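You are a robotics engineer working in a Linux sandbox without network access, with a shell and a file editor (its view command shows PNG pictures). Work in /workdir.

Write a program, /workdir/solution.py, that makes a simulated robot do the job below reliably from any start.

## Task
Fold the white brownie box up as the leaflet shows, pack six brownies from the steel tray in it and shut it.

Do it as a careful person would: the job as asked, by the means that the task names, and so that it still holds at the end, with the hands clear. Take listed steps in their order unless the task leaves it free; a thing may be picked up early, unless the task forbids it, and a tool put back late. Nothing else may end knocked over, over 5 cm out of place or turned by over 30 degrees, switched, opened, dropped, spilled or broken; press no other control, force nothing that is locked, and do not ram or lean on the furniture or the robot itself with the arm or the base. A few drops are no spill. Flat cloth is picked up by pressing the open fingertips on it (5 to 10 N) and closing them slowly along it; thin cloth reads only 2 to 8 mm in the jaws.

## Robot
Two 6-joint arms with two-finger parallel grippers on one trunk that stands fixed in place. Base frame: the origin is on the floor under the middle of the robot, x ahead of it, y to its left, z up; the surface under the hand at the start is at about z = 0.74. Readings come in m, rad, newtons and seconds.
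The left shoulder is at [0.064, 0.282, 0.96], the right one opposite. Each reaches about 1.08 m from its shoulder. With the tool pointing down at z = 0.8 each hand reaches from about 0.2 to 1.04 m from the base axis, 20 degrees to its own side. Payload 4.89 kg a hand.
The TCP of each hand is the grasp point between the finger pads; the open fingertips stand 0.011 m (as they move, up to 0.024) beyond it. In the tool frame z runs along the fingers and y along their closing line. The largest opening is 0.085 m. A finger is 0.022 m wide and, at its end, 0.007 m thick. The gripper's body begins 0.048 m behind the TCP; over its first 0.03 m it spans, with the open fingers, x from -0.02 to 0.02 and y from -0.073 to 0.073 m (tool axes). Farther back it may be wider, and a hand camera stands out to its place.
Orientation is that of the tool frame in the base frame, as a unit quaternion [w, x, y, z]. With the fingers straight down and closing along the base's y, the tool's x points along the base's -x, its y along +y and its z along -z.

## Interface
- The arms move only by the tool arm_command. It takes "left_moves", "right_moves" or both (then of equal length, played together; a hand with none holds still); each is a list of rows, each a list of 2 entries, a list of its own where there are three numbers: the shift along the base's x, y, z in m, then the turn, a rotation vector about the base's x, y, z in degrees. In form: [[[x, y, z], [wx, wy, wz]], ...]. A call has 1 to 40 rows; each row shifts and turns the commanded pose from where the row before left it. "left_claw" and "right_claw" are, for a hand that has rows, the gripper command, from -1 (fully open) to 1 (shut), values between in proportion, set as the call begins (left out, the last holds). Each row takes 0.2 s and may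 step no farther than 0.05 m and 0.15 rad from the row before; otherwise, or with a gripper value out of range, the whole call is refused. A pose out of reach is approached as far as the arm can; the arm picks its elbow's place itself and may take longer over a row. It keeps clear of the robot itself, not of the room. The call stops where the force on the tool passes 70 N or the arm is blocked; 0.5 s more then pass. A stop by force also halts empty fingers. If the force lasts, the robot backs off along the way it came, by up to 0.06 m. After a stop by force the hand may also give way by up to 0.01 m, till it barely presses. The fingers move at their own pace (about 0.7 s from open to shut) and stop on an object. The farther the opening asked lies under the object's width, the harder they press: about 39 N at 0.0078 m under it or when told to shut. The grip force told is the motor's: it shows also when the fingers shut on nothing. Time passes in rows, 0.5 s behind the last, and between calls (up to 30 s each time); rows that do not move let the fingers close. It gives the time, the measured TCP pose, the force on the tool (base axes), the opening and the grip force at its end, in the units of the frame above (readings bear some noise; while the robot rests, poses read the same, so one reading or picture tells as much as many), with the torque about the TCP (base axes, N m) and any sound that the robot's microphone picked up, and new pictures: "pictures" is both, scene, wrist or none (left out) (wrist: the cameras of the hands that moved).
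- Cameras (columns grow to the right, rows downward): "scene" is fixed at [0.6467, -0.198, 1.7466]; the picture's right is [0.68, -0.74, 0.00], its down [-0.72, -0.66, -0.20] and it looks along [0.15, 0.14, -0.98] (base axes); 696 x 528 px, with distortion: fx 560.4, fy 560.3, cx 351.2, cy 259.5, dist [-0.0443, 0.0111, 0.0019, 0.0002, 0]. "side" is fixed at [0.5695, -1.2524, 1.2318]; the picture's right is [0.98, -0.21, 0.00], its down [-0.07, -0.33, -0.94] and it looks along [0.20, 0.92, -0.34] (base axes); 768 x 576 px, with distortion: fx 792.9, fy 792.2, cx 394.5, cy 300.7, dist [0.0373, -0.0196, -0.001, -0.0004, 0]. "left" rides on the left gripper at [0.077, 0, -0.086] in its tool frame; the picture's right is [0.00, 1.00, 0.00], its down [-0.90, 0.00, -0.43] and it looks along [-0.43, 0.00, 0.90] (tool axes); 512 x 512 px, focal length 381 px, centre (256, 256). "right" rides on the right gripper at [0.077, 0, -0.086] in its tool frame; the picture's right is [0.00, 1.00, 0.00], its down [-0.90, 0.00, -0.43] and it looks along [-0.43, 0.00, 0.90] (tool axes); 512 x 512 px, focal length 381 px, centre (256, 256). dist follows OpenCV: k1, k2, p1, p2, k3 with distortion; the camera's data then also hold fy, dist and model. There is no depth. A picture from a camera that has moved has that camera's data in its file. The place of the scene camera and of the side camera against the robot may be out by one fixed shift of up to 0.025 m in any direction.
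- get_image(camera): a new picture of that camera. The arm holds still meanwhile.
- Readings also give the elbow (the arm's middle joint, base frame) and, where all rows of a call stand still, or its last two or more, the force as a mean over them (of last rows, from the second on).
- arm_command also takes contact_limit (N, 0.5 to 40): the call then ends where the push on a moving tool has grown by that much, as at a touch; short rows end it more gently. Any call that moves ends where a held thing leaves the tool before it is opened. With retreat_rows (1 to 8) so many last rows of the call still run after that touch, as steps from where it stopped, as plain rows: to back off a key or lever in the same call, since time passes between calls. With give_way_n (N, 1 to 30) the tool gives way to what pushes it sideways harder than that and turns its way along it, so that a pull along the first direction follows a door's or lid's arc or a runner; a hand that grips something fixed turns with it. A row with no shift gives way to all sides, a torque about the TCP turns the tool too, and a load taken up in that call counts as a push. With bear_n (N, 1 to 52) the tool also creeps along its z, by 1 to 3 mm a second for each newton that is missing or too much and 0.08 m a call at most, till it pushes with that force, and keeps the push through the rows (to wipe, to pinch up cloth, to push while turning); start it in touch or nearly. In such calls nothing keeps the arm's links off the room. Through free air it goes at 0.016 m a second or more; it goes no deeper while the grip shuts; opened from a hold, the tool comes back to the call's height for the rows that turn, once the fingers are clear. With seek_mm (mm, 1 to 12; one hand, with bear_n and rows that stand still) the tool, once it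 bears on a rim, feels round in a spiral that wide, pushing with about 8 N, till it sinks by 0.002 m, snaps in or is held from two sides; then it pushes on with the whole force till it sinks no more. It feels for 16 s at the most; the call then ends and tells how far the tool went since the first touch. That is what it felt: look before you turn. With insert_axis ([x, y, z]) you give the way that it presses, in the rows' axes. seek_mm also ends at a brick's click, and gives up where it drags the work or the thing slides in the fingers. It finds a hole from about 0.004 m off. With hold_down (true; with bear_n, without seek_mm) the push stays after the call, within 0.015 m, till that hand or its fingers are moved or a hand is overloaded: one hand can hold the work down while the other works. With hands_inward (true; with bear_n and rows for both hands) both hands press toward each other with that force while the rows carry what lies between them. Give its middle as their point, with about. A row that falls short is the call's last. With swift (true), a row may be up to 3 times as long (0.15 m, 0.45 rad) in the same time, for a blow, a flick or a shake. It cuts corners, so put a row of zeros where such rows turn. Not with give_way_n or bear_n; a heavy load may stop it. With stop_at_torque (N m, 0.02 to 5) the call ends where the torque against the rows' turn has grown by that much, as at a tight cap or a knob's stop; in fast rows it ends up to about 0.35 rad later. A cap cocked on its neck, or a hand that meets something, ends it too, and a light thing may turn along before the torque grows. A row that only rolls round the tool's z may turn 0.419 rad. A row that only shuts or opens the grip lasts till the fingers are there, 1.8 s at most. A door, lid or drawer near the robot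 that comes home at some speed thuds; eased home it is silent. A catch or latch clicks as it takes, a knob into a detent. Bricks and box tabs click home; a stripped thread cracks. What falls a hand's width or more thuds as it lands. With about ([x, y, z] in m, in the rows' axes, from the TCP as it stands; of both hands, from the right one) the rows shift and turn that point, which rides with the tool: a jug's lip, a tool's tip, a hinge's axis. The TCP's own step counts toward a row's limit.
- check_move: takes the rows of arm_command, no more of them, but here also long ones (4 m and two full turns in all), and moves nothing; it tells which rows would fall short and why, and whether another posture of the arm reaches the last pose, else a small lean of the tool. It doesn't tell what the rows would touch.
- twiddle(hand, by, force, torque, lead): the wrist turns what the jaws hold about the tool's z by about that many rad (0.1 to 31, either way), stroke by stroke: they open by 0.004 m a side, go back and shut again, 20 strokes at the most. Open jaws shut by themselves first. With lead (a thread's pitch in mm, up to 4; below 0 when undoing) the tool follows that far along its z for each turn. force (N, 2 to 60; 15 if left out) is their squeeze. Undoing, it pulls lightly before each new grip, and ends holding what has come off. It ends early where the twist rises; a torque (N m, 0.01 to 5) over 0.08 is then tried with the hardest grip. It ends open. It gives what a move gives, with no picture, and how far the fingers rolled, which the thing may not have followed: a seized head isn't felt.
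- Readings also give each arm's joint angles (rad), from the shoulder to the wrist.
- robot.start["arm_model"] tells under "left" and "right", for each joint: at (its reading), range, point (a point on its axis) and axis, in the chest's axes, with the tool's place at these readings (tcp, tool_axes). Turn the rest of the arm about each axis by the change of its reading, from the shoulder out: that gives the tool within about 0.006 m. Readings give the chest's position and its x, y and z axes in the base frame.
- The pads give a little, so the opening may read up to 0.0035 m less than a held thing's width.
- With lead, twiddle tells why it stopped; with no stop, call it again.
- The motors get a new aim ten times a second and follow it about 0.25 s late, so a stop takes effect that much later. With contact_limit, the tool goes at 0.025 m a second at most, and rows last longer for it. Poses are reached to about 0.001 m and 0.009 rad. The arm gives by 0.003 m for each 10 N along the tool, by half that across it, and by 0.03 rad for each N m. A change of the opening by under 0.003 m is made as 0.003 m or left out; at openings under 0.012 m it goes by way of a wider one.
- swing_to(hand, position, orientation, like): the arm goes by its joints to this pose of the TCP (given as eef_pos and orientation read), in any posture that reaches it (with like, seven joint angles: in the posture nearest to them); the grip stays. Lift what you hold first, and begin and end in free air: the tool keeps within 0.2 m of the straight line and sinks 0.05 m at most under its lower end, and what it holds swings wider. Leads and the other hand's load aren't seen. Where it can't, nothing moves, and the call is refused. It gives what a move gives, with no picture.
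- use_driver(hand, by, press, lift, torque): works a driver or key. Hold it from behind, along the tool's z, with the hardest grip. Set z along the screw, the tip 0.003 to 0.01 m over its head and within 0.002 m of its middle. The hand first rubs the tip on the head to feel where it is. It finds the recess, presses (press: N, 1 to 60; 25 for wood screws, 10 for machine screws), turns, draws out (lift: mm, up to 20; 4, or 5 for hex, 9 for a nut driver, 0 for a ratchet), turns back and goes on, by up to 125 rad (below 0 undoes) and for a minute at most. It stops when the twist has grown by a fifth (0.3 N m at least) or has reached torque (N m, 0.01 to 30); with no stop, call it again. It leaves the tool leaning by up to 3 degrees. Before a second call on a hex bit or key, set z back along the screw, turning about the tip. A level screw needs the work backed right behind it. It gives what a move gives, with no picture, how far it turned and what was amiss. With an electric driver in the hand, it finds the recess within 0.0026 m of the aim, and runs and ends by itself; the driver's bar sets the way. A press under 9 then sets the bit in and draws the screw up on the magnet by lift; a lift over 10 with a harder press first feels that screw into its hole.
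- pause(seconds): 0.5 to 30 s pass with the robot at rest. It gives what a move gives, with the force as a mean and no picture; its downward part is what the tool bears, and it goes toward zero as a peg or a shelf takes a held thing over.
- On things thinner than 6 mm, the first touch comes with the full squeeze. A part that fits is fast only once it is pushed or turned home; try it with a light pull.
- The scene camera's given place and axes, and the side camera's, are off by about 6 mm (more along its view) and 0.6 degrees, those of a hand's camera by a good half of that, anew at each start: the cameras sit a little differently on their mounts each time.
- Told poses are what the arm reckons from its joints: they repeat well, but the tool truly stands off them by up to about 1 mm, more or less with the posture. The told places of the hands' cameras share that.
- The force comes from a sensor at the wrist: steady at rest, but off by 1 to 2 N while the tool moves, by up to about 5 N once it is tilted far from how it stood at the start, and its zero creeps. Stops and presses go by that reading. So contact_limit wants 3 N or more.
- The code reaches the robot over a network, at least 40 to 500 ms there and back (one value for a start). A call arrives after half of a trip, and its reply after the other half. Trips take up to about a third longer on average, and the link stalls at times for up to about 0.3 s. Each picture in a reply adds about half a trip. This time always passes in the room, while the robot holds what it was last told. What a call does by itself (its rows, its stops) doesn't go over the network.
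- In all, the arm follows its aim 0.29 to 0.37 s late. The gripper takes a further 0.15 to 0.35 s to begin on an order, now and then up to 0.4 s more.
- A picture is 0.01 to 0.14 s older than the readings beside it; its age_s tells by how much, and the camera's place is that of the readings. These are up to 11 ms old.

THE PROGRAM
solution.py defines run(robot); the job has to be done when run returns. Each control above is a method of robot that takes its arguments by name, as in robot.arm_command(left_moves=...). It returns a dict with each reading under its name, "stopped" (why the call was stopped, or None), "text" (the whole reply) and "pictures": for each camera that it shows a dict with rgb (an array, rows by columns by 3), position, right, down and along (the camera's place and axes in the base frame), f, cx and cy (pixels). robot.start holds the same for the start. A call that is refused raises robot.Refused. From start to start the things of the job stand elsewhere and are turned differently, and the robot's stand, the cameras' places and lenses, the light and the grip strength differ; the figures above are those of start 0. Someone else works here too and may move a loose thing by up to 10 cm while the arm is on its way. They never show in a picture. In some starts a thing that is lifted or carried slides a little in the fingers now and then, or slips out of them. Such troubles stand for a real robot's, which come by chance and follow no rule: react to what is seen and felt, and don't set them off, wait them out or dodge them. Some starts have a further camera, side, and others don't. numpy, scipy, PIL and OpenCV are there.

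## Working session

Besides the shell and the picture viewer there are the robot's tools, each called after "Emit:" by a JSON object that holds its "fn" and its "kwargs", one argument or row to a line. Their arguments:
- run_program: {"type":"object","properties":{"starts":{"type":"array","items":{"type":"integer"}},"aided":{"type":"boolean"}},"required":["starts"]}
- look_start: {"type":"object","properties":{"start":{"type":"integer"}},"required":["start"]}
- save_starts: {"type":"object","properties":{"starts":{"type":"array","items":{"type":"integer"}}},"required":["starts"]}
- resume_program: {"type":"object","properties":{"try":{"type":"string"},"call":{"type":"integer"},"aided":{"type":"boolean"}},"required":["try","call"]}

Start 0 reads:
t: 0.0
left_eef_pos: [0.702, 0.3055, 1.0142]
left_orientation: [-0.001, 0.0, 1.0, 0.0]
left_wrist_force: [0.0, 0.0, 0.0]
left_wrist_torque: [0.0, 0.0, 0.0]
left_grip_width: 0.0853
left_grasp_force: 0.0
left_joint angles: [-0.031, 0.382, 0.0, 1.44, 1.822, 1.571, -0.03]
left_elbow: [0.219, 0.4181, 1.354]
right_eef_pos: [0.6336, -0.2526, 0.9958]
right_orientation: [0.0, 0.0, 1.0, 0.0]
right_wrist_force: [0.0, 0.0, 0.0]
right_wrist_torque: [0.0, 0.0, 0.0]
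right_grip_width: 0.0853
right_grasp_force: 0.1
right_joint angles: [0.058, 0.271, 0.0, 1.644, 1.915, 1.571, 0.058]
right_elbow: [0.1722, -0.4059, 1.37]
chest position: [0.0, 0.0, 0.96]
chest axes: [[1.0, -0.0004, 0.0], [0.0004, 1.0, 0.0], [0.0, 0.0, 1.0]]
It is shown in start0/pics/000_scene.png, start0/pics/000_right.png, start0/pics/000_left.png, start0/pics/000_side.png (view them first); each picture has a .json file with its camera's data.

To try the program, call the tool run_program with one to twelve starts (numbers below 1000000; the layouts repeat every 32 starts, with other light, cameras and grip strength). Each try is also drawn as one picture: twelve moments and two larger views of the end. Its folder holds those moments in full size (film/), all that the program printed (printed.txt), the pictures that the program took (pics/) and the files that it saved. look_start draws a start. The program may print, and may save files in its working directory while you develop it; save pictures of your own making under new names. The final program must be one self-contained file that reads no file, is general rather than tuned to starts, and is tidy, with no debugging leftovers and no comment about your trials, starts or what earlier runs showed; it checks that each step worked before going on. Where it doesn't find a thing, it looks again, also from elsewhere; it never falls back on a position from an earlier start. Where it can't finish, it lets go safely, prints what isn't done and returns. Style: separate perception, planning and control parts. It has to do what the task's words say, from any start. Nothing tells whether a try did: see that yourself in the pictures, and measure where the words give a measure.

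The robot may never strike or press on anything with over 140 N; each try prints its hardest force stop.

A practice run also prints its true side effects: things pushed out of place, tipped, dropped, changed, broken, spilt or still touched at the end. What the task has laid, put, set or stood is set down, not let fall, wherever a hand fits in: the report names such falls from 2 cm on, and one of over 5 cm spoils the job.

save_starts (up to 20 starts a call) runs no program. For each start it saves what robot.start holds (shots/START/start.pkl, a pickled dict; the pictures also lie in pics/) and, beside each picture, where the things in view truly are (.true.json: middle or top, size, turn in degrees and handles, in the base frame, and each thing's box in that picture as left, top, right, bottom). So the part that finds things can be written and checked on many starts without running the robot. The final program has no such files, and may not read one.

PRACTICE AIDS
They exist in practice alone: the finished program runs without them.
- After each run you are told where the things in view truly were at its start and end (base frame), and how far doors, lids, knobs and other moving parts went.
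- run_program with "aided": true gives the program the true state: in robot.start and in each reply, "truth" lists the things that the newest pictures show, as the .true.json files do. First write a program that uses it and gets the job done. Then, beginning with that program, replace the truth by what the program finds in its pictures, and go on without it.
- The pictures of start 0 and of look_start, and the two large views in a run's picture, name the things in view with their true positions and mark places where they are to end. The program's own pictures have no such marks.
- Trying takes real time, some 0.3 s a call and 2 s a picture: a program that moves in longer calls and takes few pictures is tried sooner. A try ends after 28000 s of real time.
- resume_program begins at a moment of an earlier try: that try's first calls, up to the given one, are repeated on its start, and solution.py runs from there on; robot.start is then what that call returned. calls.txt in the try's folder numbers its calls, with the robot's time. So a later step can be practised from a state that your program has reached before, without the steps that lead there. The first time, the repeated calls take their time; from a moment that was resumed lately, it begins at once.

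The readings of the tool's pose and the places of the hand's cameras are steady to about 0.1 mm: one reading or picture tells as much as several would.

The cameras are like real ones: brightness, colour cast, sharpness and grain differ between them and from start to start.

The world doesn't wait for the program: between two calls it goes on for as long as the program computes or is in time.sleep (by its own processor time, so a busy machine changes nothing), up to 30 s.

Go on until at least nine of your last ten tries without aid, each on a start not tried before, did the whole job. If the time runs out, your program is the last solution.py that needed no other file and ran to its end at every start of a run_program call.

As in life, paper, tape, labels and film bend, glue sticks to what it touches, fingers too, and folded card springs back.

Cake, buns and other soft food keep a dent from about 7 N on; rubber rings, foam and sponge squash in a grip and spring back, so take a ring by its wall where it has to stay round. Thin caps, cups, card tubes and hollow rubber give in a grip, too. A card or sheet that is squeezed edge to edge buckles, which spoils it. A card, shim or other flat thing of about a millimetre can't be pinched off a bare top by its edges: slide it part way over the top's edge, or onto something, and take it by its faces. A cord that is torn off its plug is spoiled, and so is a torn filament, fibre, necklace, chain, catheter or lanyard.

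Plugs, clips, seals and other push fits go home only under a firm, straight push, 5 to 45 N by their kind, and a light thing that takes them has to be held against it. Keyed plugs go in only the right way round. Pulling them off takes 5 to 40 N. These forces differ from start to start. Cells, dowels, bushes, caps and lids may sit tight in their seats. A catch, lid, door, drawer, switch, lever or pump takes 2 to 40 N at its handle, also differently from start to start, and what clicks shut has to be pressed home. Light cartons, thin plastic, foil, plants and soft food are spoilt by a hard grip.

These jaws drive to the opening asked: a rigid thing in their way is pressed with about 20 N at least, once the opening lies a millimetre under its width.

```bash
cd /workdir; ls -laR . | head -60; cat start0/pics/*.json | head -200
```

```text
.:
total 16
drwxr-xr-x  4 agent agent 4096 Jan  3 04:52 .
drwxr-xr-x 22 root  root  4096 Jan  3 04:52 ..
drwxr-xr-x  2 agent agent 4096 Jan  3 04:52 pics
drwxr-xr-x  3 agent agent 4096 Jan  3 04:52 start0

./pics:
total 8
drwxr-xr-x 2 agent agent 4096 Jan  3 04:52 .
drwxr-xr-x 4 agent agent 4096 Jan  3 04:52 ..

./start0:
total 12
drwxr-xr-x 3 agent agent 4096 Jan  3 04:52 .
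drwxr-xr-x 4 agent agent 4096 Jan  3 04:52 ..
drwxr-xr-x 2 agent agent 4096 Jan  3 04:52 pics

./start0/pics:
total 1776
drwxr-xr-x 2 agent agent   4096 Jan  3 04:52 .
drwxr-xr-x 3 agent agent   4096 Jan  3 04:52 ..
-rw-r--r-- 1 agent agent    192 Jan  1  1970 000_left.json
-rw-r--r-- 1 agent agent 288417 Jan  1  1970 000_left.png
-rw-r--r-- 1 agent agent    189 Jan  1  1970 000_right.json
-rw-r--r-- 1 agent agent 349635 Jan  1  1970 000_right.png
-rw-r--r-- 1 agent agent    276 Jan  1  1970 000_scene.json
-rw-r--r-- 1 agent agent 521208 Jan  1  1970 000_scene.png
-rw-r--r-- 1 agent agent    277 Jan  1  1970 000_side.json
-rw-r--r-- 1 agent agent 622850 Jan  1  1970 000_side.png
{"position": [0.6268, 0.3066, 1.0993], "right": [-0.0001, 1.0, 0.0004], "down": [0.9037, -0.0, 0.4283], "along": [0.4283, 0.0004, -0.9037], "f": 381.2, "cx": 256.0, "cy": 256.0, "age_s": 0.02}{"position": [0.5569, -0.2535, 1.0825], "right": [0.0001, 1.0, 0.0001], "down": [0.9028, -0.0001, 0.43], "along": [0.43, 0.0, -0.9028], "f": 381.2, "cx": 256.0, "cy": 256.0, "age_s": 0.014}{"position": [0.6467, -0.198, 1.7466], "right": [0.6754, -0.7374, 0.0], "down": [-0.7222, -0.6614, -0.2024], "along": [0.1493, 0.1367, -0.9793], "f": 560.4, "cx": 351.2, "cy": 259.5, "fy": 560.3, "dist": [-0.0443, 0.0111, 0.0019, 0.0002, 0], "model": "radial", "age_s": 0.108}{"position": [0.5695, -1.2524, 1.2318], "right": [0.9774, -0.2114, 0.0], "down": [-0.0717, -0.3314, -0.9408], "along": [0.1989, 0.9195, -0.339], "f": 792.9, "cx": 394.5, "cy": 300.7, "fy": 792.2, "dist": [0.0373, -0.0196, -0.001, -0.0004, 0], "model": "radial", "age_s": 0.088}
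```

View /workdir/start0/pics/000_scene.png

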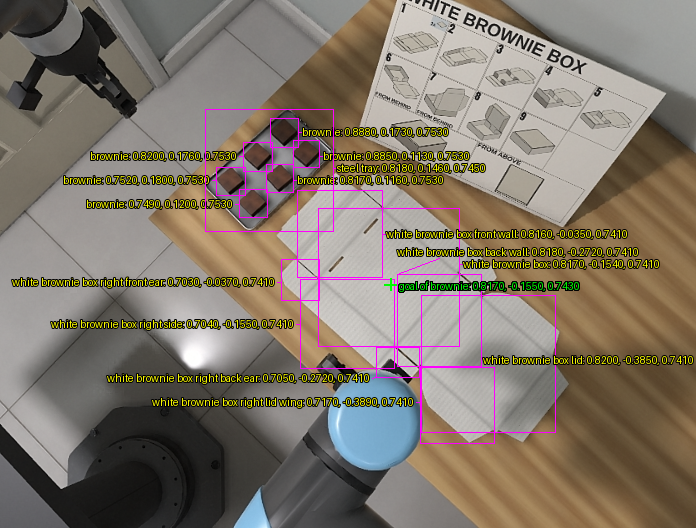

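View /workdir/start0/pics/000_right.png

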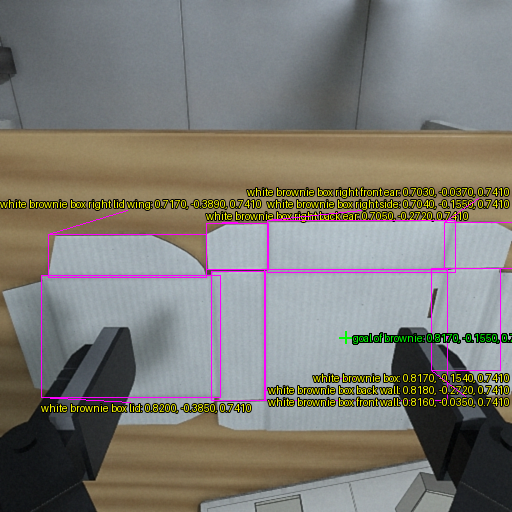

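View /workdir/start0/pics/000_left.png

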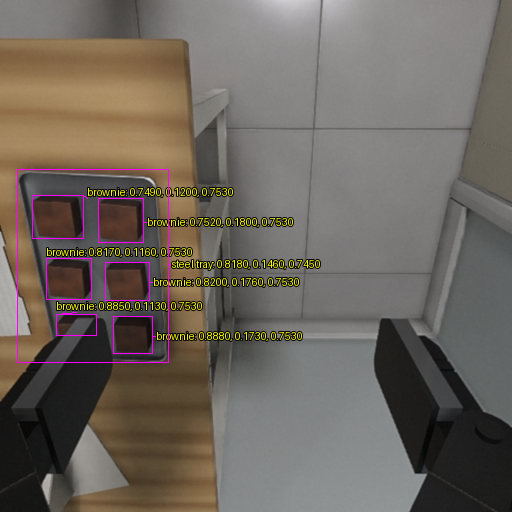

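View /workdir/start0/pics/000_side.png

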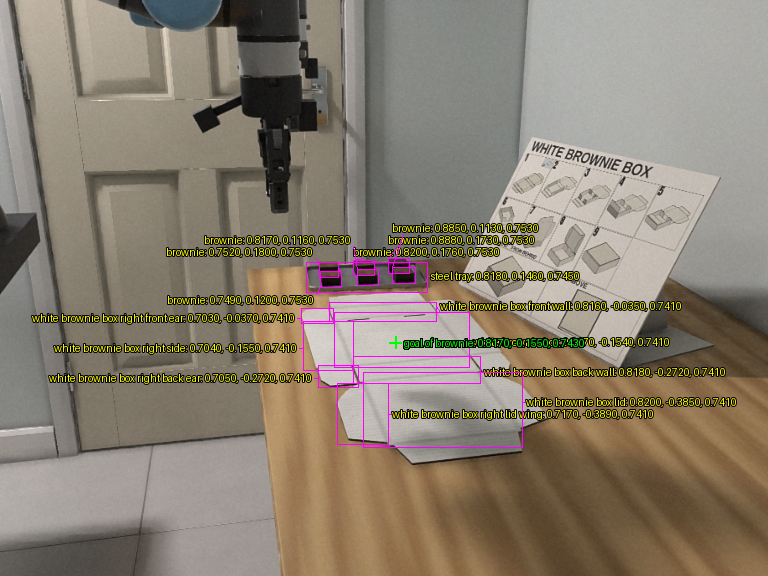

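Emit:
{"fn": "save_starts", "kwargs": {
  "starts": [0,1,2,3,4,5,6,7,8,9,10,11,12,13,14,15]
}}

```text
shots/0: start.pkl, pics/000_scene.true.json, pics/000_right.true.json, pics/000_left.true.json, pics/000_side.true.json
shots/1: start.pkl, pics/000_scene.true.json, pics/000_right.true.json, pics/000_left.true.json, pics/000_side.true.json
shots/2: start.pkl, pics/000_scene.true.json, pics/000_right.true.json, pics/000_left.true.json, pics/000_side.true.json
shots/3: start.pkl, pics/000_scene.true.json, pics/000_right.true.json, pics/000_left.true.json, pics/000_side.true.json
shots/4: start.pkl, pics/000_scene.true.json, pics/000_right.true.json, pics/000_left.true.json, pics/000_side.true.json
shots/5: start.pkl, pics/000_scene.true.json, pics/000_right.true.json, pics/000_left.true.json, pics/000_side.true.json
shots/6: start.pkl, pics/000_scene.true.json, pics/000_right.true.json, pics/000_left.true.json, pics/000_side.true.json
shots/7: start.pkl, pics/000_scene.true.json, pics/000_right.true.json, pics/000_left.true.json, pics/000_side.true.json
shots/8: start.pkl, pics/000_scene.true.json, pics/000_right.true.json, pics/000_left.true.json, pics/000_side.true.json
shots/9: start.pkl, pics/000_scene.true.json, pics/000_right.true.json, pics/000_left.true.json, pics/000_side.true.json
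shots/10: start.pkl, pics/000_scene.true.json, pics/000_right.true.json, pics/000_left.true.json, pics/000_side.true.json
shots/11: start.pkl, pics/000_scene.true.json, pics/000_right.true.json, pics/000_left.true.json, pics/000_side.true.json
shots/12: start.pkl, pics/000_scene.true.json, pics/000_right.true.json, pics/000_left.true.json, pics/000_side.true.json
shots/13: start.pkl, pics/000_scene.true.json, pics/000_right.true.json, pics/000_left.true.json, pics/000_side.true.json
shots/14: start.pkl, pics/000_scene.true.json, pics/000_right.true.json, pics/000_left.true.json, pics/000_side.true.json
shots/15: start.pkl, pics/000_scene.true.json, pics/000_right.true.json, pics/000_left.true.json, pics/000_side.true.json
```

```bash
cd /workdir; nproc; free -g; python3 -c "import cv2, scipy, numpy; print(cv2.__version__, scipy.__version__, numpy.__version__)"; pip list 2>/dev/null | head -80
```

```text
2
               total        used        free      shared  buff/cache   available
Mem:               3           0           3           0           0           3
Swap:              0           0           0
4.12.0 1.16.1 2.3.5
```

```bash
cd /workdir; ls -R shots/0 shots/1; python3 -c "
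import json
for c in ['scene','right','left','side']:
    d=json.load(open(f'shots/0/pics/000_{c}.true.json'))
    print(c, type(d))
    for x in (d if isinstance(d,list) else d.items()): print('  ',x)
import pickle
s=pickle.load(open('shots/0/start.pkl','rb'))
for k,v in s.items():
    if k=='pictures':
        for c,p in v.items(): print(c,{a:(b.shape if a=='rgb' else b) for a,b in p.items()})
    else: print(k,':',v)
"
```

```text
shots/0:
pics
start.pkl

shots/0/pics:
000_left.json
000_left.png
000_left.true.json
000_right.json
000_right.png
000_right.true.json
000_scene.json
000_scene.png
000_scene.true.json
000_side.json
000_side.png
000_side.true.json

shots/1:
pics
start.pkl

shots/1/pics:
000_left.json
000_left.png
000_left.true.json
000_right.json
000_right.png
000_right.true.json
000_scene.json
000_scene.png
000_scene.true.json
000_side.json
000_side.png
000_side.true.json
scene <class 'dict'>
   ('time_s', 0.0)
   ('things', [{'name': 'white brownie box', 'centre': [0.817, -0.154, 0.741], 'size': [0.173, 0.183, 0.003], 'yaw': -179.0, 'tilt': 0, 'foot_top_z': [0.74, 0.743], 'box': [318, 208, 459, 346]}, {'name': 'brownie', 'centre': [0.82, 0.176, 0.753], 'size': [0.036, 0.036, 0.019], 'yaw': -90.0, 'tilt': 0, 'foot_top_z': [0.744, 0.763], 'box': [243, 142, 272, 171]}, {'name': 'white brownie box inside', 'top': [0.817, -0.155, 0.743], 'size': [0.146, 0.146], 'yaw': -179.0}, {'name': 'brownie', 'centre': [0.888, 0.173, 0.753], 'size': [0.036, 0.036, 0.019], 'yaw': -93.0, 'tilt': 0, 'foot_top_z': [0.744, 0.763], 'box': [270, 118, 298, 147]}, {'name': 'brownie', 'centre': [0.752, 0.18, 0.753], 'size': [0.036, 0.036, 0.019], 'yaw': -96.0, 'tilt': 0, 'foot_top_z': [0.744, 0.763], 'box': [216, 167, 245, 195]}, {'name': 'brownie', 'centre': [0.817, 0.116, 0.753], 'size':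 [0.036, 0.036, 0.019], 'yaw': -96.0, 'tilt': 0, 'foot_top_z': [0.744, 0.763], 'box': [266, 164, 293, 192]}, {'name': 'brownie', 'centre': [0.749, 0.12, 0.753], 'size': [0.036, 0.036, 0.019], 'yaw': -93.0, 'tilt': 0, 'foot_top_z': [0.744, 0.763], 'box': [239, 189, 267, 217]}, {'name': 'brownie', 'centre': [0.885, 0.113, 0.753], 'size': [0.036, 0.036, 0.019], 'yaw': -90.0, 'tilt': 0, 'foot_top_z': [0.744, 0.763], 'box': [293, 140, 319, 167]}, {'name': 'white brownie box right back ear', 'centre': [0.705, -0.272, 0.741], 'handles': [[0.71, -0.295, 0.741]], 'moves': 'turns', 'axis': [-1.0, -0.01, 0.0], 'pivot': [0.704, -0.243, 0.741], 'now': 0.0, 'shut_open': [90.0, 0.0], 'box': [376, 347, 419, 377]}, {'name': 'white brownie box right side', 'centre': [0.704, -0.155, 0.741], 'moves': 'turns', 'axis': [-0.01, 1.0, 0.0], 'pivot': [0.731, -0.154, 0.741], 'now': 0.0, 'shut_open': [90.0, 0.0], 'box': [300, 279, 394, 368]}, {'name': 'white brownie box right lid wing', 'centre': [0.717, -0.389, 0.741], 'handles': [[0.701, -0.402, 0.741]], 'moves': 'turns', 'axis': [-0.01, 1.0, 0.0], 'pivot': [0.738, -0.386, 0.741], 'now': 0.0, 'shut_open': [90.0, 0.0], 'box': [420, 367, 494, 443]}, {'name': 'white brownie box back wall', 'centre': [0.818, -0.272, 0.741], 'moves': 'turns', 'axis': [-1.0, -0.01, 0.0], 'pivot': [0.818, -0.245, 0.741], 'now': -0.0, 'shut_open': [90.0, 0.0], 'box': [397, 274, 481, 366]}, {'name': 'steel tray', 'centre': [0.818, 0.146, 0.745], 'size': [0.13, 0.22, 0.01], 'yaw': -93.0, 'tilt': 0, 'foot_top_z': [0.74, 0.75], 'box': [205, 109, 333, 231]}, {'name': 'white brownie box right front ear', 'centre': [0.703, -0.037, 0.741], 'handles': [[0.707, -0.014, 0.741]], 'moves': 'turns', 'axis': [1.0, 0.01, 0.0], 'pivot': [0.703, -0.066, 0.741], 'now': -0.0, 'shut_open': [90.0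, 0.0], 'box': [281, 259, 319, 300]}, {'name': 'white brownie box lid', 'centre': [0.82, -0.385, 0.741], 'moves': 'turns', 'axis': [-1.0, -0.01, 0.0], 'pivot': [0.819, -0.298, 0.741], 'now': 0.0, 'shut_open': [90.0, 0.0], 'box': [421, 295, 555, 432]}, {'name': 'white brownie box front wall', 'centre': [0.816, -0.035, 0.741], 'moves': 'turns', 'axis': [1.0, 0.01, 0.0], 'pivot': [0.816, -0.062, 0.741], 'now': -0.0, 'shut_open': [90.0, 0.0], 'box': [297, 190, 382, 277]}])
right <class 'dict'>
   ('time_s', 0.0)
   ('things', [{'name': 'white brownie box', 'centre': [0.817, -0.154, 0.741], 'size': [0.173, 0.183, 0.003], 'yaw': -179.0, 'tilt': 0, 'foot_top_z': [0.74, 0.743], 'box': [264, 269, 447, 400]}, {'name': 'brownie', 'centre': [0.82, 0.176, 0.753], 'size': [0.036, 0.036, 0.019], 'yaw': -90.0, 'tilt': 0, 'foot_top_z': [0.744, 0.763]}, {'name': 'white brownie box inside', 'top': [0.817, -0.155, 0.743], 'size': [0.146, 0.146], 'yaw': -179.0}, {'name': 'brownie', 'centre': [0.888, 0.173, 0.753], 'size': [0.036, 0.036, 0.019], 'yaw': -93.0, 'tilt': 0, 'foot_top_z': [0.744, 0.763]}, {'name': 'brownie', 'centre': [0.752, 0.18, 0.753], 'size': [0.036, 0.036, 0.019], 'yaw': -96.0, 'tilt': 0, 'foot_top_z': [0.744, 0.763]}, {'name': 'brownie', 'centre': [0.817, 0.116, 0.753], 'size': [0.036, 0.036, 0.019], 'yaw': -96.0, 'tilt': 0, 'foot_top_z': [0.744, 0.763]}, {'name': 'brownie', 'centre': [0.749, 0.12, 0.753], 'size': [0.036, 0.036, 0.019], 'yaw': -93.0, 'tilt': 0, 'foot_top_z': [0.744, 0.763]}, {'name': 'brownie', 'centre': [0.885, 0.113, 0.753], 'size': [0.036, 0.036, 0.019], 'yaw': -90.0, 'tilt': 0, 'foot_top_z': [0.744, 0.763]}, {'name': 'white brownie box right back ear', 'centre': [0.705, -0.272, 0.741], 'handles': [[0.71, -0.295, 0.741]], 'moves': 'turns', 'axis': [-1.0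, -0.01, 0.0], 'pivot': [0.704, -0.243, 0.741], 'now': 0.0, 'shut_open': [90.0, 0.0], 'box': [206, 223, 268, 269]}, {'name': 'white brownie box right side', 'centre': [0.704, -0.155, 0.741], 'moves': 'turns', 'axis': [-0.01, 1.0, 0.0], 'pivot': [0.731, -0.154, 0.741], 'now': 0.0, 'shut_open': [90.0, 0.0], 'box': [267, 220, 455, 272]}, {'name': 'white brownie box right lid wing', 'centre': [0.717, -0.389, 0.741], 'handles': [[0.701, -0.402, 0.741]], 'moves': 'turns', 'axis': [-0.01, 1.0, 0.0], 'pivot': [0.738, -0.386, 0.741], 'now': 0.0, 'shut_open': [90.0, 0.0], 'box': [48, 234, 206, 277]}, {'name': 'white brownie box back wall', 'centre': [0.818, -0.272, 0.741], 'moves': 'turns', 'axis': [-1.0, -0.01, 0.0], 'pivot': [0.818, -0.245, 0.741], 'now': -0.0, 'shut_open': [90.0, 0.0], 'box': [211, 271, 265, 400]}, {'name': 'steel tray', 'centre': [0.818, 0.146, 0.745], 'size': [0.13, 0.22, 0.01], 'yaw': -93.0, 'tilt': 0, 'foot_top_z': [0.74, 0.75]}, {'name': 'white brownie box right front ear', 'centre': [0.703, -0.037, 0.741], 'handles': [[0.707, -0.014, 0.741]], 'moves': 'turns', 'axis': [1.0, 0.01, 0.0], 'pivot': [0.703, -0.066, 0.741], 'now': -0.0, 'shut_open': [90.0, 0.0], 'box': [444, 222, 512, 268]}, {'name': 'white brownie box lid', 'centre': [0.82, -0.385, 0.741], 'moves': 'turns', 'axis': [-1.0, -0.01, 0.0], 'pivot': [0.819, -0.298, 0.741], 'now': 0.0, 'shut_open': [90.0, 0.0], 'box': [41, 275, 220, 397]}, {'name': 'white brownie box front wall', 'centre': [0.816, -0.035, 0.741], 'moves': 'turns', 'axis': [1.0, 0.01, 0.0], 'pivot': [0.816, -0.062, 0.741], 'now': -0.0, 'shut_open': [90.0, 0.0], 'box': [431, 268, 500, 370]}])
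left <class 'dict'>
   ('time_s', 0.0)
   ('things', [{'name': 'white brownie box', 'centre': [0.817, -0.154, 0.741], 'size': [0.173, 0.183, 0.003], 'yaw': -179.0, 'tilt': 0, 'foot_top_z': [0.74, 0.743]}, {'name': 'brownie', 'centre': [0.82, 0.176, 0.753], 'size': [0.036, 0.036, 0.019], 'yaw': -90.0, 'tilt': 0, 'foot_top_z': [0.744, 0.763], 'box': [105, 262, 149, 300]}, {'name': 'white brownie box inside', 'top': [0.817, -0.155, 0.743], 'size': [0.146, 0.146], 'yaw': -179.0}, {'name': 'brownie', 'centre': [0.888, 0.173, 0.753], 'size': [0.036, 0.036, 0.019], 'yaw': -93.0, 'tilt': 0, 'foot_top_z': [0.744, 0.763], 'box': [113, 316, 152, 353]}, {'name': 'brownie', 'centre': [0.752, 0.18, 0.753], 'size': [0.036, 0.036, 0.019], 'yaw': -96.0, 'tilt': 0, 'foot_top_z': [0.744, 0.763], 'box': [98, 198, 143, 242]}, {'name': 'brownie', 'centre': [0.817, 0.116, 0.753], 'size': [0.036, 0.036, 0.019], 'yaw': -96.0, 'tilt': 0, 'foot_top_z': [0.744, 0.763], 'box': [46, 258, 91, 299]}, {'name': 'brownie', 'centre': [0.749, 0.12, 0.753], 'size': [0.036, 0.036, 0.019], 'yaw': -93.0, 'tilt': 0, 'foot_top_z': [0.744, 0.763], 'box': [32, 195, 83, 238]}, {'name': 'brownie', 'centre': [0.885, 0.113, 0.753], 'size': [0.036, 0.036, 0.019], 'yaw': -90.0, 'tilt': 0, 'foot_top_z': [0.744, 0.763], 'box': [56, 314, 96, 335]}, {'name': 'white brownie box right back ear', 'centre': [0.705, -0.272, 0.741], 'handles': [[0.71, -0.295, 0.741]], 'moves': 'turns', 'axis': [-1.0, -0.01, 0.0], 'pivot': [0.704, -0.243, 0.741], 'now': 0.0, 'shut_open': [90.0, 0.0]}, {'name': 'white brownie box right side', 'centre': [0.704, -0.155, 0.741], 'moves': 'turns', 'axis': [-0.01, 1.0, 0.0], 'pivot': [0.731, -0.154, 0.741], 'now': 0.0, 'shut_open': [90.0, 0.0]}, {'name': 'white brownie box right lid wing', 'centre': [0.717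, -0.389, 0.741], 'handles': [[0.701, -0.402, 0.741]], 'moves': 'turns', 'axis': [-0.01, 1.0, 0.0], 'pivot': [0.738, -0.386, 0.741], 'now': 0.0, 'shut_open': [90.0, 0.0]}, {'name': 'white brownie box back wall', 'centre': [0.818, -0.272, 0.741], 'moves': 'turns', 'axis': [-1.0, -0.01, 0.0], 'pivot': [0.818, -0.245, 0.741], 'now': -0.0, 'shut_open': [90.0, 0.0]}, {'name': 'steel tray', 'centre': [0.818, 0.146, 0.745], 'size': [0.13, 0.22, 0.01], 'yaw': -93.0, 'tilt': 0, 'foot_top_z': [0.74, 0.75], 'box': [17, 169, 168, 362]}, {'name': 'white brownie box right front ear', 'centre': [0.703, -0.037, 0.741], 'handles': [[0.707, -0.014, 0.741]], 'moves': 'turns', 'axis': [1.0, 0.01, 0.0], 'pivot': [0.703, -0.066, 0.741], 'now': -0.0, 'shut_open': [90.0, 0.0]}, {'name': 'white brownie box lid', 'centre': [0.82, -0.385, 0.741], 'moves': 'turns', 'axis': [-1.0, -0.01, 0.0], 'pivot': [0.819, -0.298, 0.741], 'now': 0.0, 'shut_open': [90.0, 0.0]}, {'name': 'white brownie box front wall', 'centre': [0.816, -0.035, 0.741], 'moves': 'turns', 'axis': [1.0, 0.01, 0.0], 'pivot': [0.816, -0.062, 0.741], 'now': -0.0, 'shut_open': [90.0, 0.0]}])
side <class 'dict'>
   ('time_s', 0.0)
   ('things', [{'name': 'white brownie box', 'centre': [0.817, -0.154, 0.741], 'size': [0.173, 0.183, 0.003], 'yaw': -179.0, 'tilt': 0, 'foot_top_z': [0.74, 0.743], 'box': [334, 312, 469, 367]}, {'name': 'brownie', 'centre': [0.82, 0.176, 0.753], 'size': [0.036, 0.036, 0.019], 'yaw': -90.0, 'tilt': 0, 'foot_top_z': [0.744, 0.763], 'box': [353, 260, 374, 275]}, {'name': 'white brownie box inside', 'top': [0.817, -0.155, 0.743], 'size': [0.146, 0.146], 'yaw': -179.0}, {'name': 'brownie', 'centre': [0.888, 0.173, 0.753], 'size': [0.036, 0.036, 0.019], 'yaw': -93.0, 'tilt': 0, 'foot_top_z': [0.744, 0.763], 'box': [388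, 258, 409, 273]}, {'name': 'brownie', 'centre': [0.752, 0.18, 0.753], 'size': [0.036, 0.036, 0.019], 'yaw': -96.0, 'tilt': 0, 'foot_top_z': [0.744, 0.763], 'box': [319, 262, 338, 277]}, {'name': 'brownie', 'centre': [0.817, 0.116, 0.753], 'size': [0.036, 0.036, 0.019], 'yaw': -96.0, 'tilt': 0, 'foot_top_z': [0.744, 0.763], 'box': [357, 269, 378, 285]}, {'name': 'brownie', 'centre': [0.749, 0.12, 0.753], 'size': [0.036, 0.036, 0.019], 'yaw': -93.0, 'tilt': 0, 'foot_top_z': [0.744, 0.763], 'box': [320, 271, 341, 287]}, {'name': 'brownie', 'centre': [0.885, 0.113, 0.753], 'size': [0.036, 0.036, 0.019], 'yaw': -90.0, 'tilt': 0, 'foot_top_z': [0.744, 0.763], 'box': [392, 267, 415, 283]}, {'name': 'white brownie box right back ear', 'centre': [0.705, -0.272, 0.741], 'handles': [[0.71, -0.295, 0.741]], 'moves': 'turns', 'axis': [-1.0, -0.01, 0.0], 'pivot': [0.704, -0.243, 0.741], 'now': 0.0, 'shut_open': [90.0, 0.0], 'box': [318, 365, 358, 387]}, {'name': 'white brownie box right side', 'centre': [0.704, -0.155, 0.741], 'moves': 'turns', 'axis': [-0.01, 1.0, 0.0], 'pivot': [0.731, -0.154, 0.741], 'now': 0.0, 'shut_open': [90.0, 0.0], 'box': [303, 321, 353, 370]}, {'name': 'white brownie box right lid wing', 'centre': [0.717, -0.389, 0.741], 'handles': [[0.701, -0.402, 0.741]], 'moves': 'turns', 'axis': [-0.01, 1.0, 0.0], 'pivot': [0.738, -0.386, 0.741], 'now': 0.0, 'shut_open': [90.0, 0.0], 'box': [337, 383, 388, 444]}, {'name': 'white brownie box back wall', 'centre': [0.818, -0.272, 0.741], 'moves': 'turns', 'axis': [-1.0, -0.01, 0.0], 'pivot': [0.818, -0.245, 0.741], 'now': -0.0, 'shut_open': [90.0, 0.0], 'box': [353, 356, 480, 383]}, {'name': 'steel tray', 'centre': [0.818, 0.146, 0.745], 'size': [0.13, 0.22, 0.01], 'yaw': -93.0, 'tilt': 0, 'foot_top_z': [0.74, 0.75], 'box':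 [306, 262, 427, 292]}, {'name': 'white brownie box right front ear', 'centre': [0.703, -0.037, 0.741], 'handles': [[0.707, -0.014, 0.741]], 'moves': 'turns', 'axis': [1.0, 0.01, 0.0], 'pivot': [0.703, -0.066, 0.741], 'now': -0.0, 'shut_open': [90.0, 0.0], 'box': [301, 308, 333, 323]}, {'name': 'white brownie box lid', 'centre': [0.82, -0.385, 0.741], 'moves': 'turns', 'axis': [-1.0, -0.01, 0.0], 'pivot': [0.819, -0.298, 0.741], 'now': 0.0, 'shut_open': [90.0, 0.0], 'box': [363, 372, 522, 447]}, {'name': 'white brownie box front wall', 'centre': [0.816, -0.035, 0.741], 'moves': 'turns', 'axis': [1.0, 0.01, 0.0], 'pivot': [0.816, -0.062, 0.741], 'now': -0.0, 'shut_open': [90.0, 0.0], 'box': [329, 302, 436, 321]}])
stopped : None
text : t: 0.0
left_eef_pos: [0.702, 0.3055, 1.0142]
left_orientation: [-0.001, 0.0, 1.0, 0.0]
left_wrist_force: [0.0, 0.0, 0.0]
left_wrist_torque: [0.0, 0.0, 0.0]
left_grip_width: 0.0853
left_grasp_force: 0.0
left_joint angles: [-0.031, 0.382, 0.0, 1.44, 1.822, 1.571, -0.03]
left_elbow: [0.219, 0.4181, 1.354]
right_eef_pos: [0.6336, -0.2526, 0.9958]
right_orientation: [0.0, 0.0, 1.0, 0.0]
right_wrist_force: [0.0, 0.0, 0.0]
right_wrist_torque: [0.0, 0.0, 0.0]
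right_grip_width: 0.0853
right_grasp_force: 0.1
right_joint angles: [0.058, 0.271, 0.0, 1.644, 1.915, 1.571, 0.058]
right_elbow: [0.1722, -0.4059, 1.37]
chest position: [0.0, 0.0, 0.96]
chest axes: [[1.0, -0.0004, 0.0], [0.0004, 1.0, 0.0], [0.0, 0.0, 1.0]]
t : 0.0
left_eef_pos : [0.702, 0.3055, 1.0142]
left_orientation : [-0.001, 0.0, 1.0, 0.0]
left_wrist_force : [0.0, 0.0, 0.0]
left_wrist_torque : [0.0, 0.0, 0.0]
left_grip_width : 0.0853
left_grasp_force : 0.0
left_joint angles : [-0.031, 0.382, 0.0, 1.44, 1.822, 1.571, -0.03]
left_elbow : [0.219, 0.4181, 1.354]
right_eef_pos : [0.6336, -0.2526, 0.9958]
right_orientation : [0.0, 0.0, 1.0, 0.0]
right_wrist_force : [0.0, 0.0, 0.0]
right_wrist_torque : [0.0, 0.0, 0.0]
right_grip_width : 0.0853
right_grasp_force : 0.1
right_joint angles : [0.058, 0.271, 0.0, 1.644, 1.915, 1.571, 0.058]
right_elbow : [0.1722, -0.4059, 1.37]
chest position : [0.0, 0.0, 0.96]
chest axes : [[1.0, -0.0004, 0.0], [0.0004, 1.0, 0.0], [0.0, 0.0, 1.0]]
scene {'position': array([ 0.6467, -0.198 ,  1.7466]), 'right': array([ 0.6754, -0.7374,  0.    ]), 'down': array([-0.7222, -0.6614, -0.2024]), 'along': array([ 0.1493,  0.1367, -0.9793]), 'f': 560.4, 'cx': 351.2, 'cy': 259.5, 'fy': 560.3, 'dist': array([-0.0443,  0.0111,  0.0019,  0.0002,  0.    ]), 'model': 'radial', 'age_s': 0.108, 'rgb': (528, 696, 3)}
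right {'position': array([ 0.5569, -0.2535,  1.0825]), 'right': array([1.e-04, 1.e+00, 1.e-04]), 'down': array([ 9.028e-01, -1.000e-04,  4.300e-01]), 'along': array([ 0.43  ,  0.    , -0.9028]), 'f': 381.2, 'cx': 256.0, 'cy': 256.0, 'age_s': 0.014, 'rgb': (512, 512, 3)}
left {'position': array([0.6268, 0.3066, 1.0993]), 'right': array([-1.e-04,  1.e+00,  4.e-04]), 'down': array([ 0.9037, -0.    ,  0.4283]), 'along': array([ 4.283e-01,  4.000e-04, -9.037e-01]), 'f': 381.2, 'cx': 256.0, 'cy': 256.0, 'age_s': 0.02, 'rgb': (512, 512, 3)}
side {'position': array([ 0.5695, -1.2524,  1.2318]), 'right': array([ 0.9774, -0.2114,  0.    ]), 'down': array([-0.0717, -0.3314, -0.9408]), 'along': array([ 0.1989,  0.9195, -0.339 ]), 'f': 792.9, 'cx': 394.5, 'cy': 300.7, 'fy': 792.2, 'dist': array([ 0.0373, -0.0196, -0.001 , -0.0004,  0.    ]), 'model': 'radial', 'age_s': 0.088, 'rgb': (576, 768, 3)}
arm_model : {'left': {'at': [-0.03072, 0.38293, 0.0, 1.44007, 1.8216, 1.57115, -0.03037], 'range': [[-2.96706, 2.96706], [-1.65806, 1.95477], [0.0, 0.0], [0.03491, 2.86234], [-1.15192, 4.76475], [-2.96706, 2.96706], [-3.05433, 3.05433]], 'point': [[0.06, 0.42, 0.0], [0.0642, 0.2821, 0.0], [0.0642, 0.2821, 0.0], [0.219, 0.4179, 0.3942], [0.5984, 0.4295, 0.2964], [0.6023, 0.3026, 0.2964], [0.7021, 0.3057, 0.1962]], 'axis': [[0.0, 0.0, -1.0], [-0.0306, 0.9995, 0.0], [0.0, 0.0, 0.0], [-0.0306, 0.9995, 0.0], [0.0306, -0.9995, 0.0], [0.9995, 0.0306, -0.0014], [0.0014, -0.0004, 1.0]], 'slides': [False, False, False, False, False, False, False], 'tcp': [0.7019, 0.3057, 0.0542], 'tool_axes': [[-1.0, -0.0003, 0.0014], [-0.0003, 1.0, 0.0004], [-0.0014, 0.0004, -1.0]]}, 'right': {'at': [0.05812, 0.26965, 0.0, 1.6441, 1.91428, 1.57062, 0.05812], 'range': [[-2.96706, 2.96706], [-1.65806, 1.95477], [0.0,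 0.0], [0.03491, 2.86234], [-1.15192, 4.76475], [-2.96706, 2.96706], [-3.05433, 3.05433]], 'point': [[0.06, -0.42, 0.0], [0.052, -0.2822, 0.0], [0.052, -0.2822, 0.0], [0.1726, -0.4064, 0.4096], [0.5412, -0.385, 0.2778], [0.5338, -0.2582, 0.2778], [0.6337, -0.2523, 0.1778]], 'axis': [[0.0, 0.0, 1.0], [-0.0582, 0.9983, 0.0], [0.0, 0.0, 0.0], [-0.0582, 0.9983, 0.0], [0.0582, -0.9983, 0.0], [-0.9983, -0.0582, -0.0004], [0.0004, 0.0002, -1.0]], 'slides': [False, False, False, False, False, False, False], 'tcp': [0.6337, -0.2523, 0.0358], 'tool_axes': [[-1.0, -0.0002, -0.0004], [-0.0002, 1.0, 0.0002], [0.0004, 0.0002, -1.0]]}}
```

Emit:
{"fn": "save_starts", "kwargs": {
  "starts": [16,17,18,19,20,21,22,23,24,25,26,27,28,29,30,31]
}}

```text
shots/16: start.pkl, pics/000_scene.true.json, pics/000_right.true.json, pics/000_left.true.json, pics/000_side.true.json
shots/17: start.pkl, pics/000_scene.true.json, pics/000_right.true.json, pics/000_left.true.json, pics/000_side.true.json
shots/18: start.pkl, pics/000_scene.true.json, pics/000_right.true.json, pics/000_left.true.json, pics/000_side.true.json
shots/19: start.pkl, pics/000_scene.true.json, pics/000_right.true.json, pics/000_left.true.json, pics/000_side.true.json
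shots/20: start.pkl, pics/000_scene.true.json, pics/000_right.true.json, pics/000_left.true.json, pics/000_side.true.json
shots/21: start.pkl, pics/000_scene.true.json, pics/000_right.true.json, pics/000_left.true.json, pics/000_side.true.json
shots/22: start.pkl, pics/000_scene.true.json, pics/000_right.true.json, pics/000_left.true.json, pics/000_side.true.json
shots/23: start.pkl, pics/000_scene.true.json, pics/000_right.true.json, pics/000_left.true.json, pics/000_side.true.json
shots/24: start.pkl, pics/000_scene.true.json, pics/000_right.true.json, pics/000_left.true.json, pics/000_side.true.json
shots/25: start.pkl, pics/000_scene.true.json, pics/000_right.true.json, pics/000_left.true.json, pics/000_side.true.json
shots/26: start.pkl, pics/000_scene.true.json, pics/000_right.true.json, pics/000_left.true.json, pics/000_side.true.json
shots/27: start.pkl, pics/000_scene.true.json, pics/000_right.true.json, pics/000_left.true.json, pics/000_side.true.json
shots/28: start.pkl, pics/000_scene.true.json, pics/000_right.true.json, pics/000_left.true.json, pics/000_side.true.json
shots/29: start.pkl, pics/000_scene.true.json, pics/000_right.true.json, pics/000_left.true.json, pics/000_side.true.json
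shots/30: start.pkl, pics/000_scene.true.json, pics/000_right.true.json, pics/000_left.true.json, pics/000_side.true.json
shots/31: start.pkl, pics/000_scene.true.json, pics/000_right.true.json, pics/000_left.true.json, pics/000_side.true.json
```

```bash
cd /workdir; mkdir -p tools view; cat > tools/table.py <<'E'
import json,pickle,numpy as np
for s in range(32):
    d=json.load(open(f'shots/{s}/pics/000_scene.true.json'))['things']
    st=pickle.load(open(f'shots/{s}/start.pkl','rb'))
    T={}
    for x in d: T.setdefault(x['name'],[]).append(x)
    b=T['white brownie box'][0]; t=T['steel tray'][0]; br=T['brownie']
    i=T.get('white brownie box inside',[{}])[0]
    print(s,'box',b['centre'],b['size'],b['yaw'],'in',i.get('size'),'tray',t['centre'],t['size'],t['yaw'],'n',len(br),br[0]['size'],'chest',st['chest position'],list(st['pictures']))
    print('      ',[k.replace('white brownie box','') for k in T])
E
python3 tools/table.py
python3 - <<'E'
import cv2,numpy as np
for k in range(2):
    ims=[cv2.resize(cv2.imread(f'shots/{s}/pics/000_scene.png'),(464,352)) for s in range(16*k,16*k+16)]
    cv2.imwrite(f'view/scenes{k}.png',np.vstack([np.hstack(ims[4*i:4*i+4]) for i in range(4)]))
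E
```

```text
0 box [0.817, -0.154, 0.741] [0.173, 0.183, 0.003] -179.0 in [0.146, 0.146] tray [0.818, 0.146, 0.745] [0.13, 0.22, 0.01] -93.0 n 6 [0.036, 0.036, 0.019] chest [0.0, 0.0, 0.96] ['scene', 'right', 'left', 'side']
       ['', 'brownie', ' inside', ' right back ear', ' right side', ' right lid wing', ' back wall', 'steel tray', ' right front ear', ' lid', ' front wall']
1 box [0.841, -0.052, 0.741] [0.173, 0.183, 0.003] 156.0 in [0.146, 0.146] tray [0.823, 0.242, 0.745] [0.13, 0.22, 0.01] -83.0 n 6 [0.036, 0.036, 0.019] chest [0.0001, -0.0001, 0.9599] ['scene', 'right', 'left', 'side']
       ['', 'brownie', ' inside', ' right lid wing', ' right back ear', ' lid', ' back wall', ' lid flap', 'steel tray', ' right side', ' left lid wing']Traceback (most recent call last):
  File "/workdir/tools/table.py", line 7, in <module>
    b=T['white brownie box'][0]; t=T['steel tray'][0]; br=T['brownie']
                                   ~^^^^^^^^^^^^^^
KeyError: 'steel tray'
```

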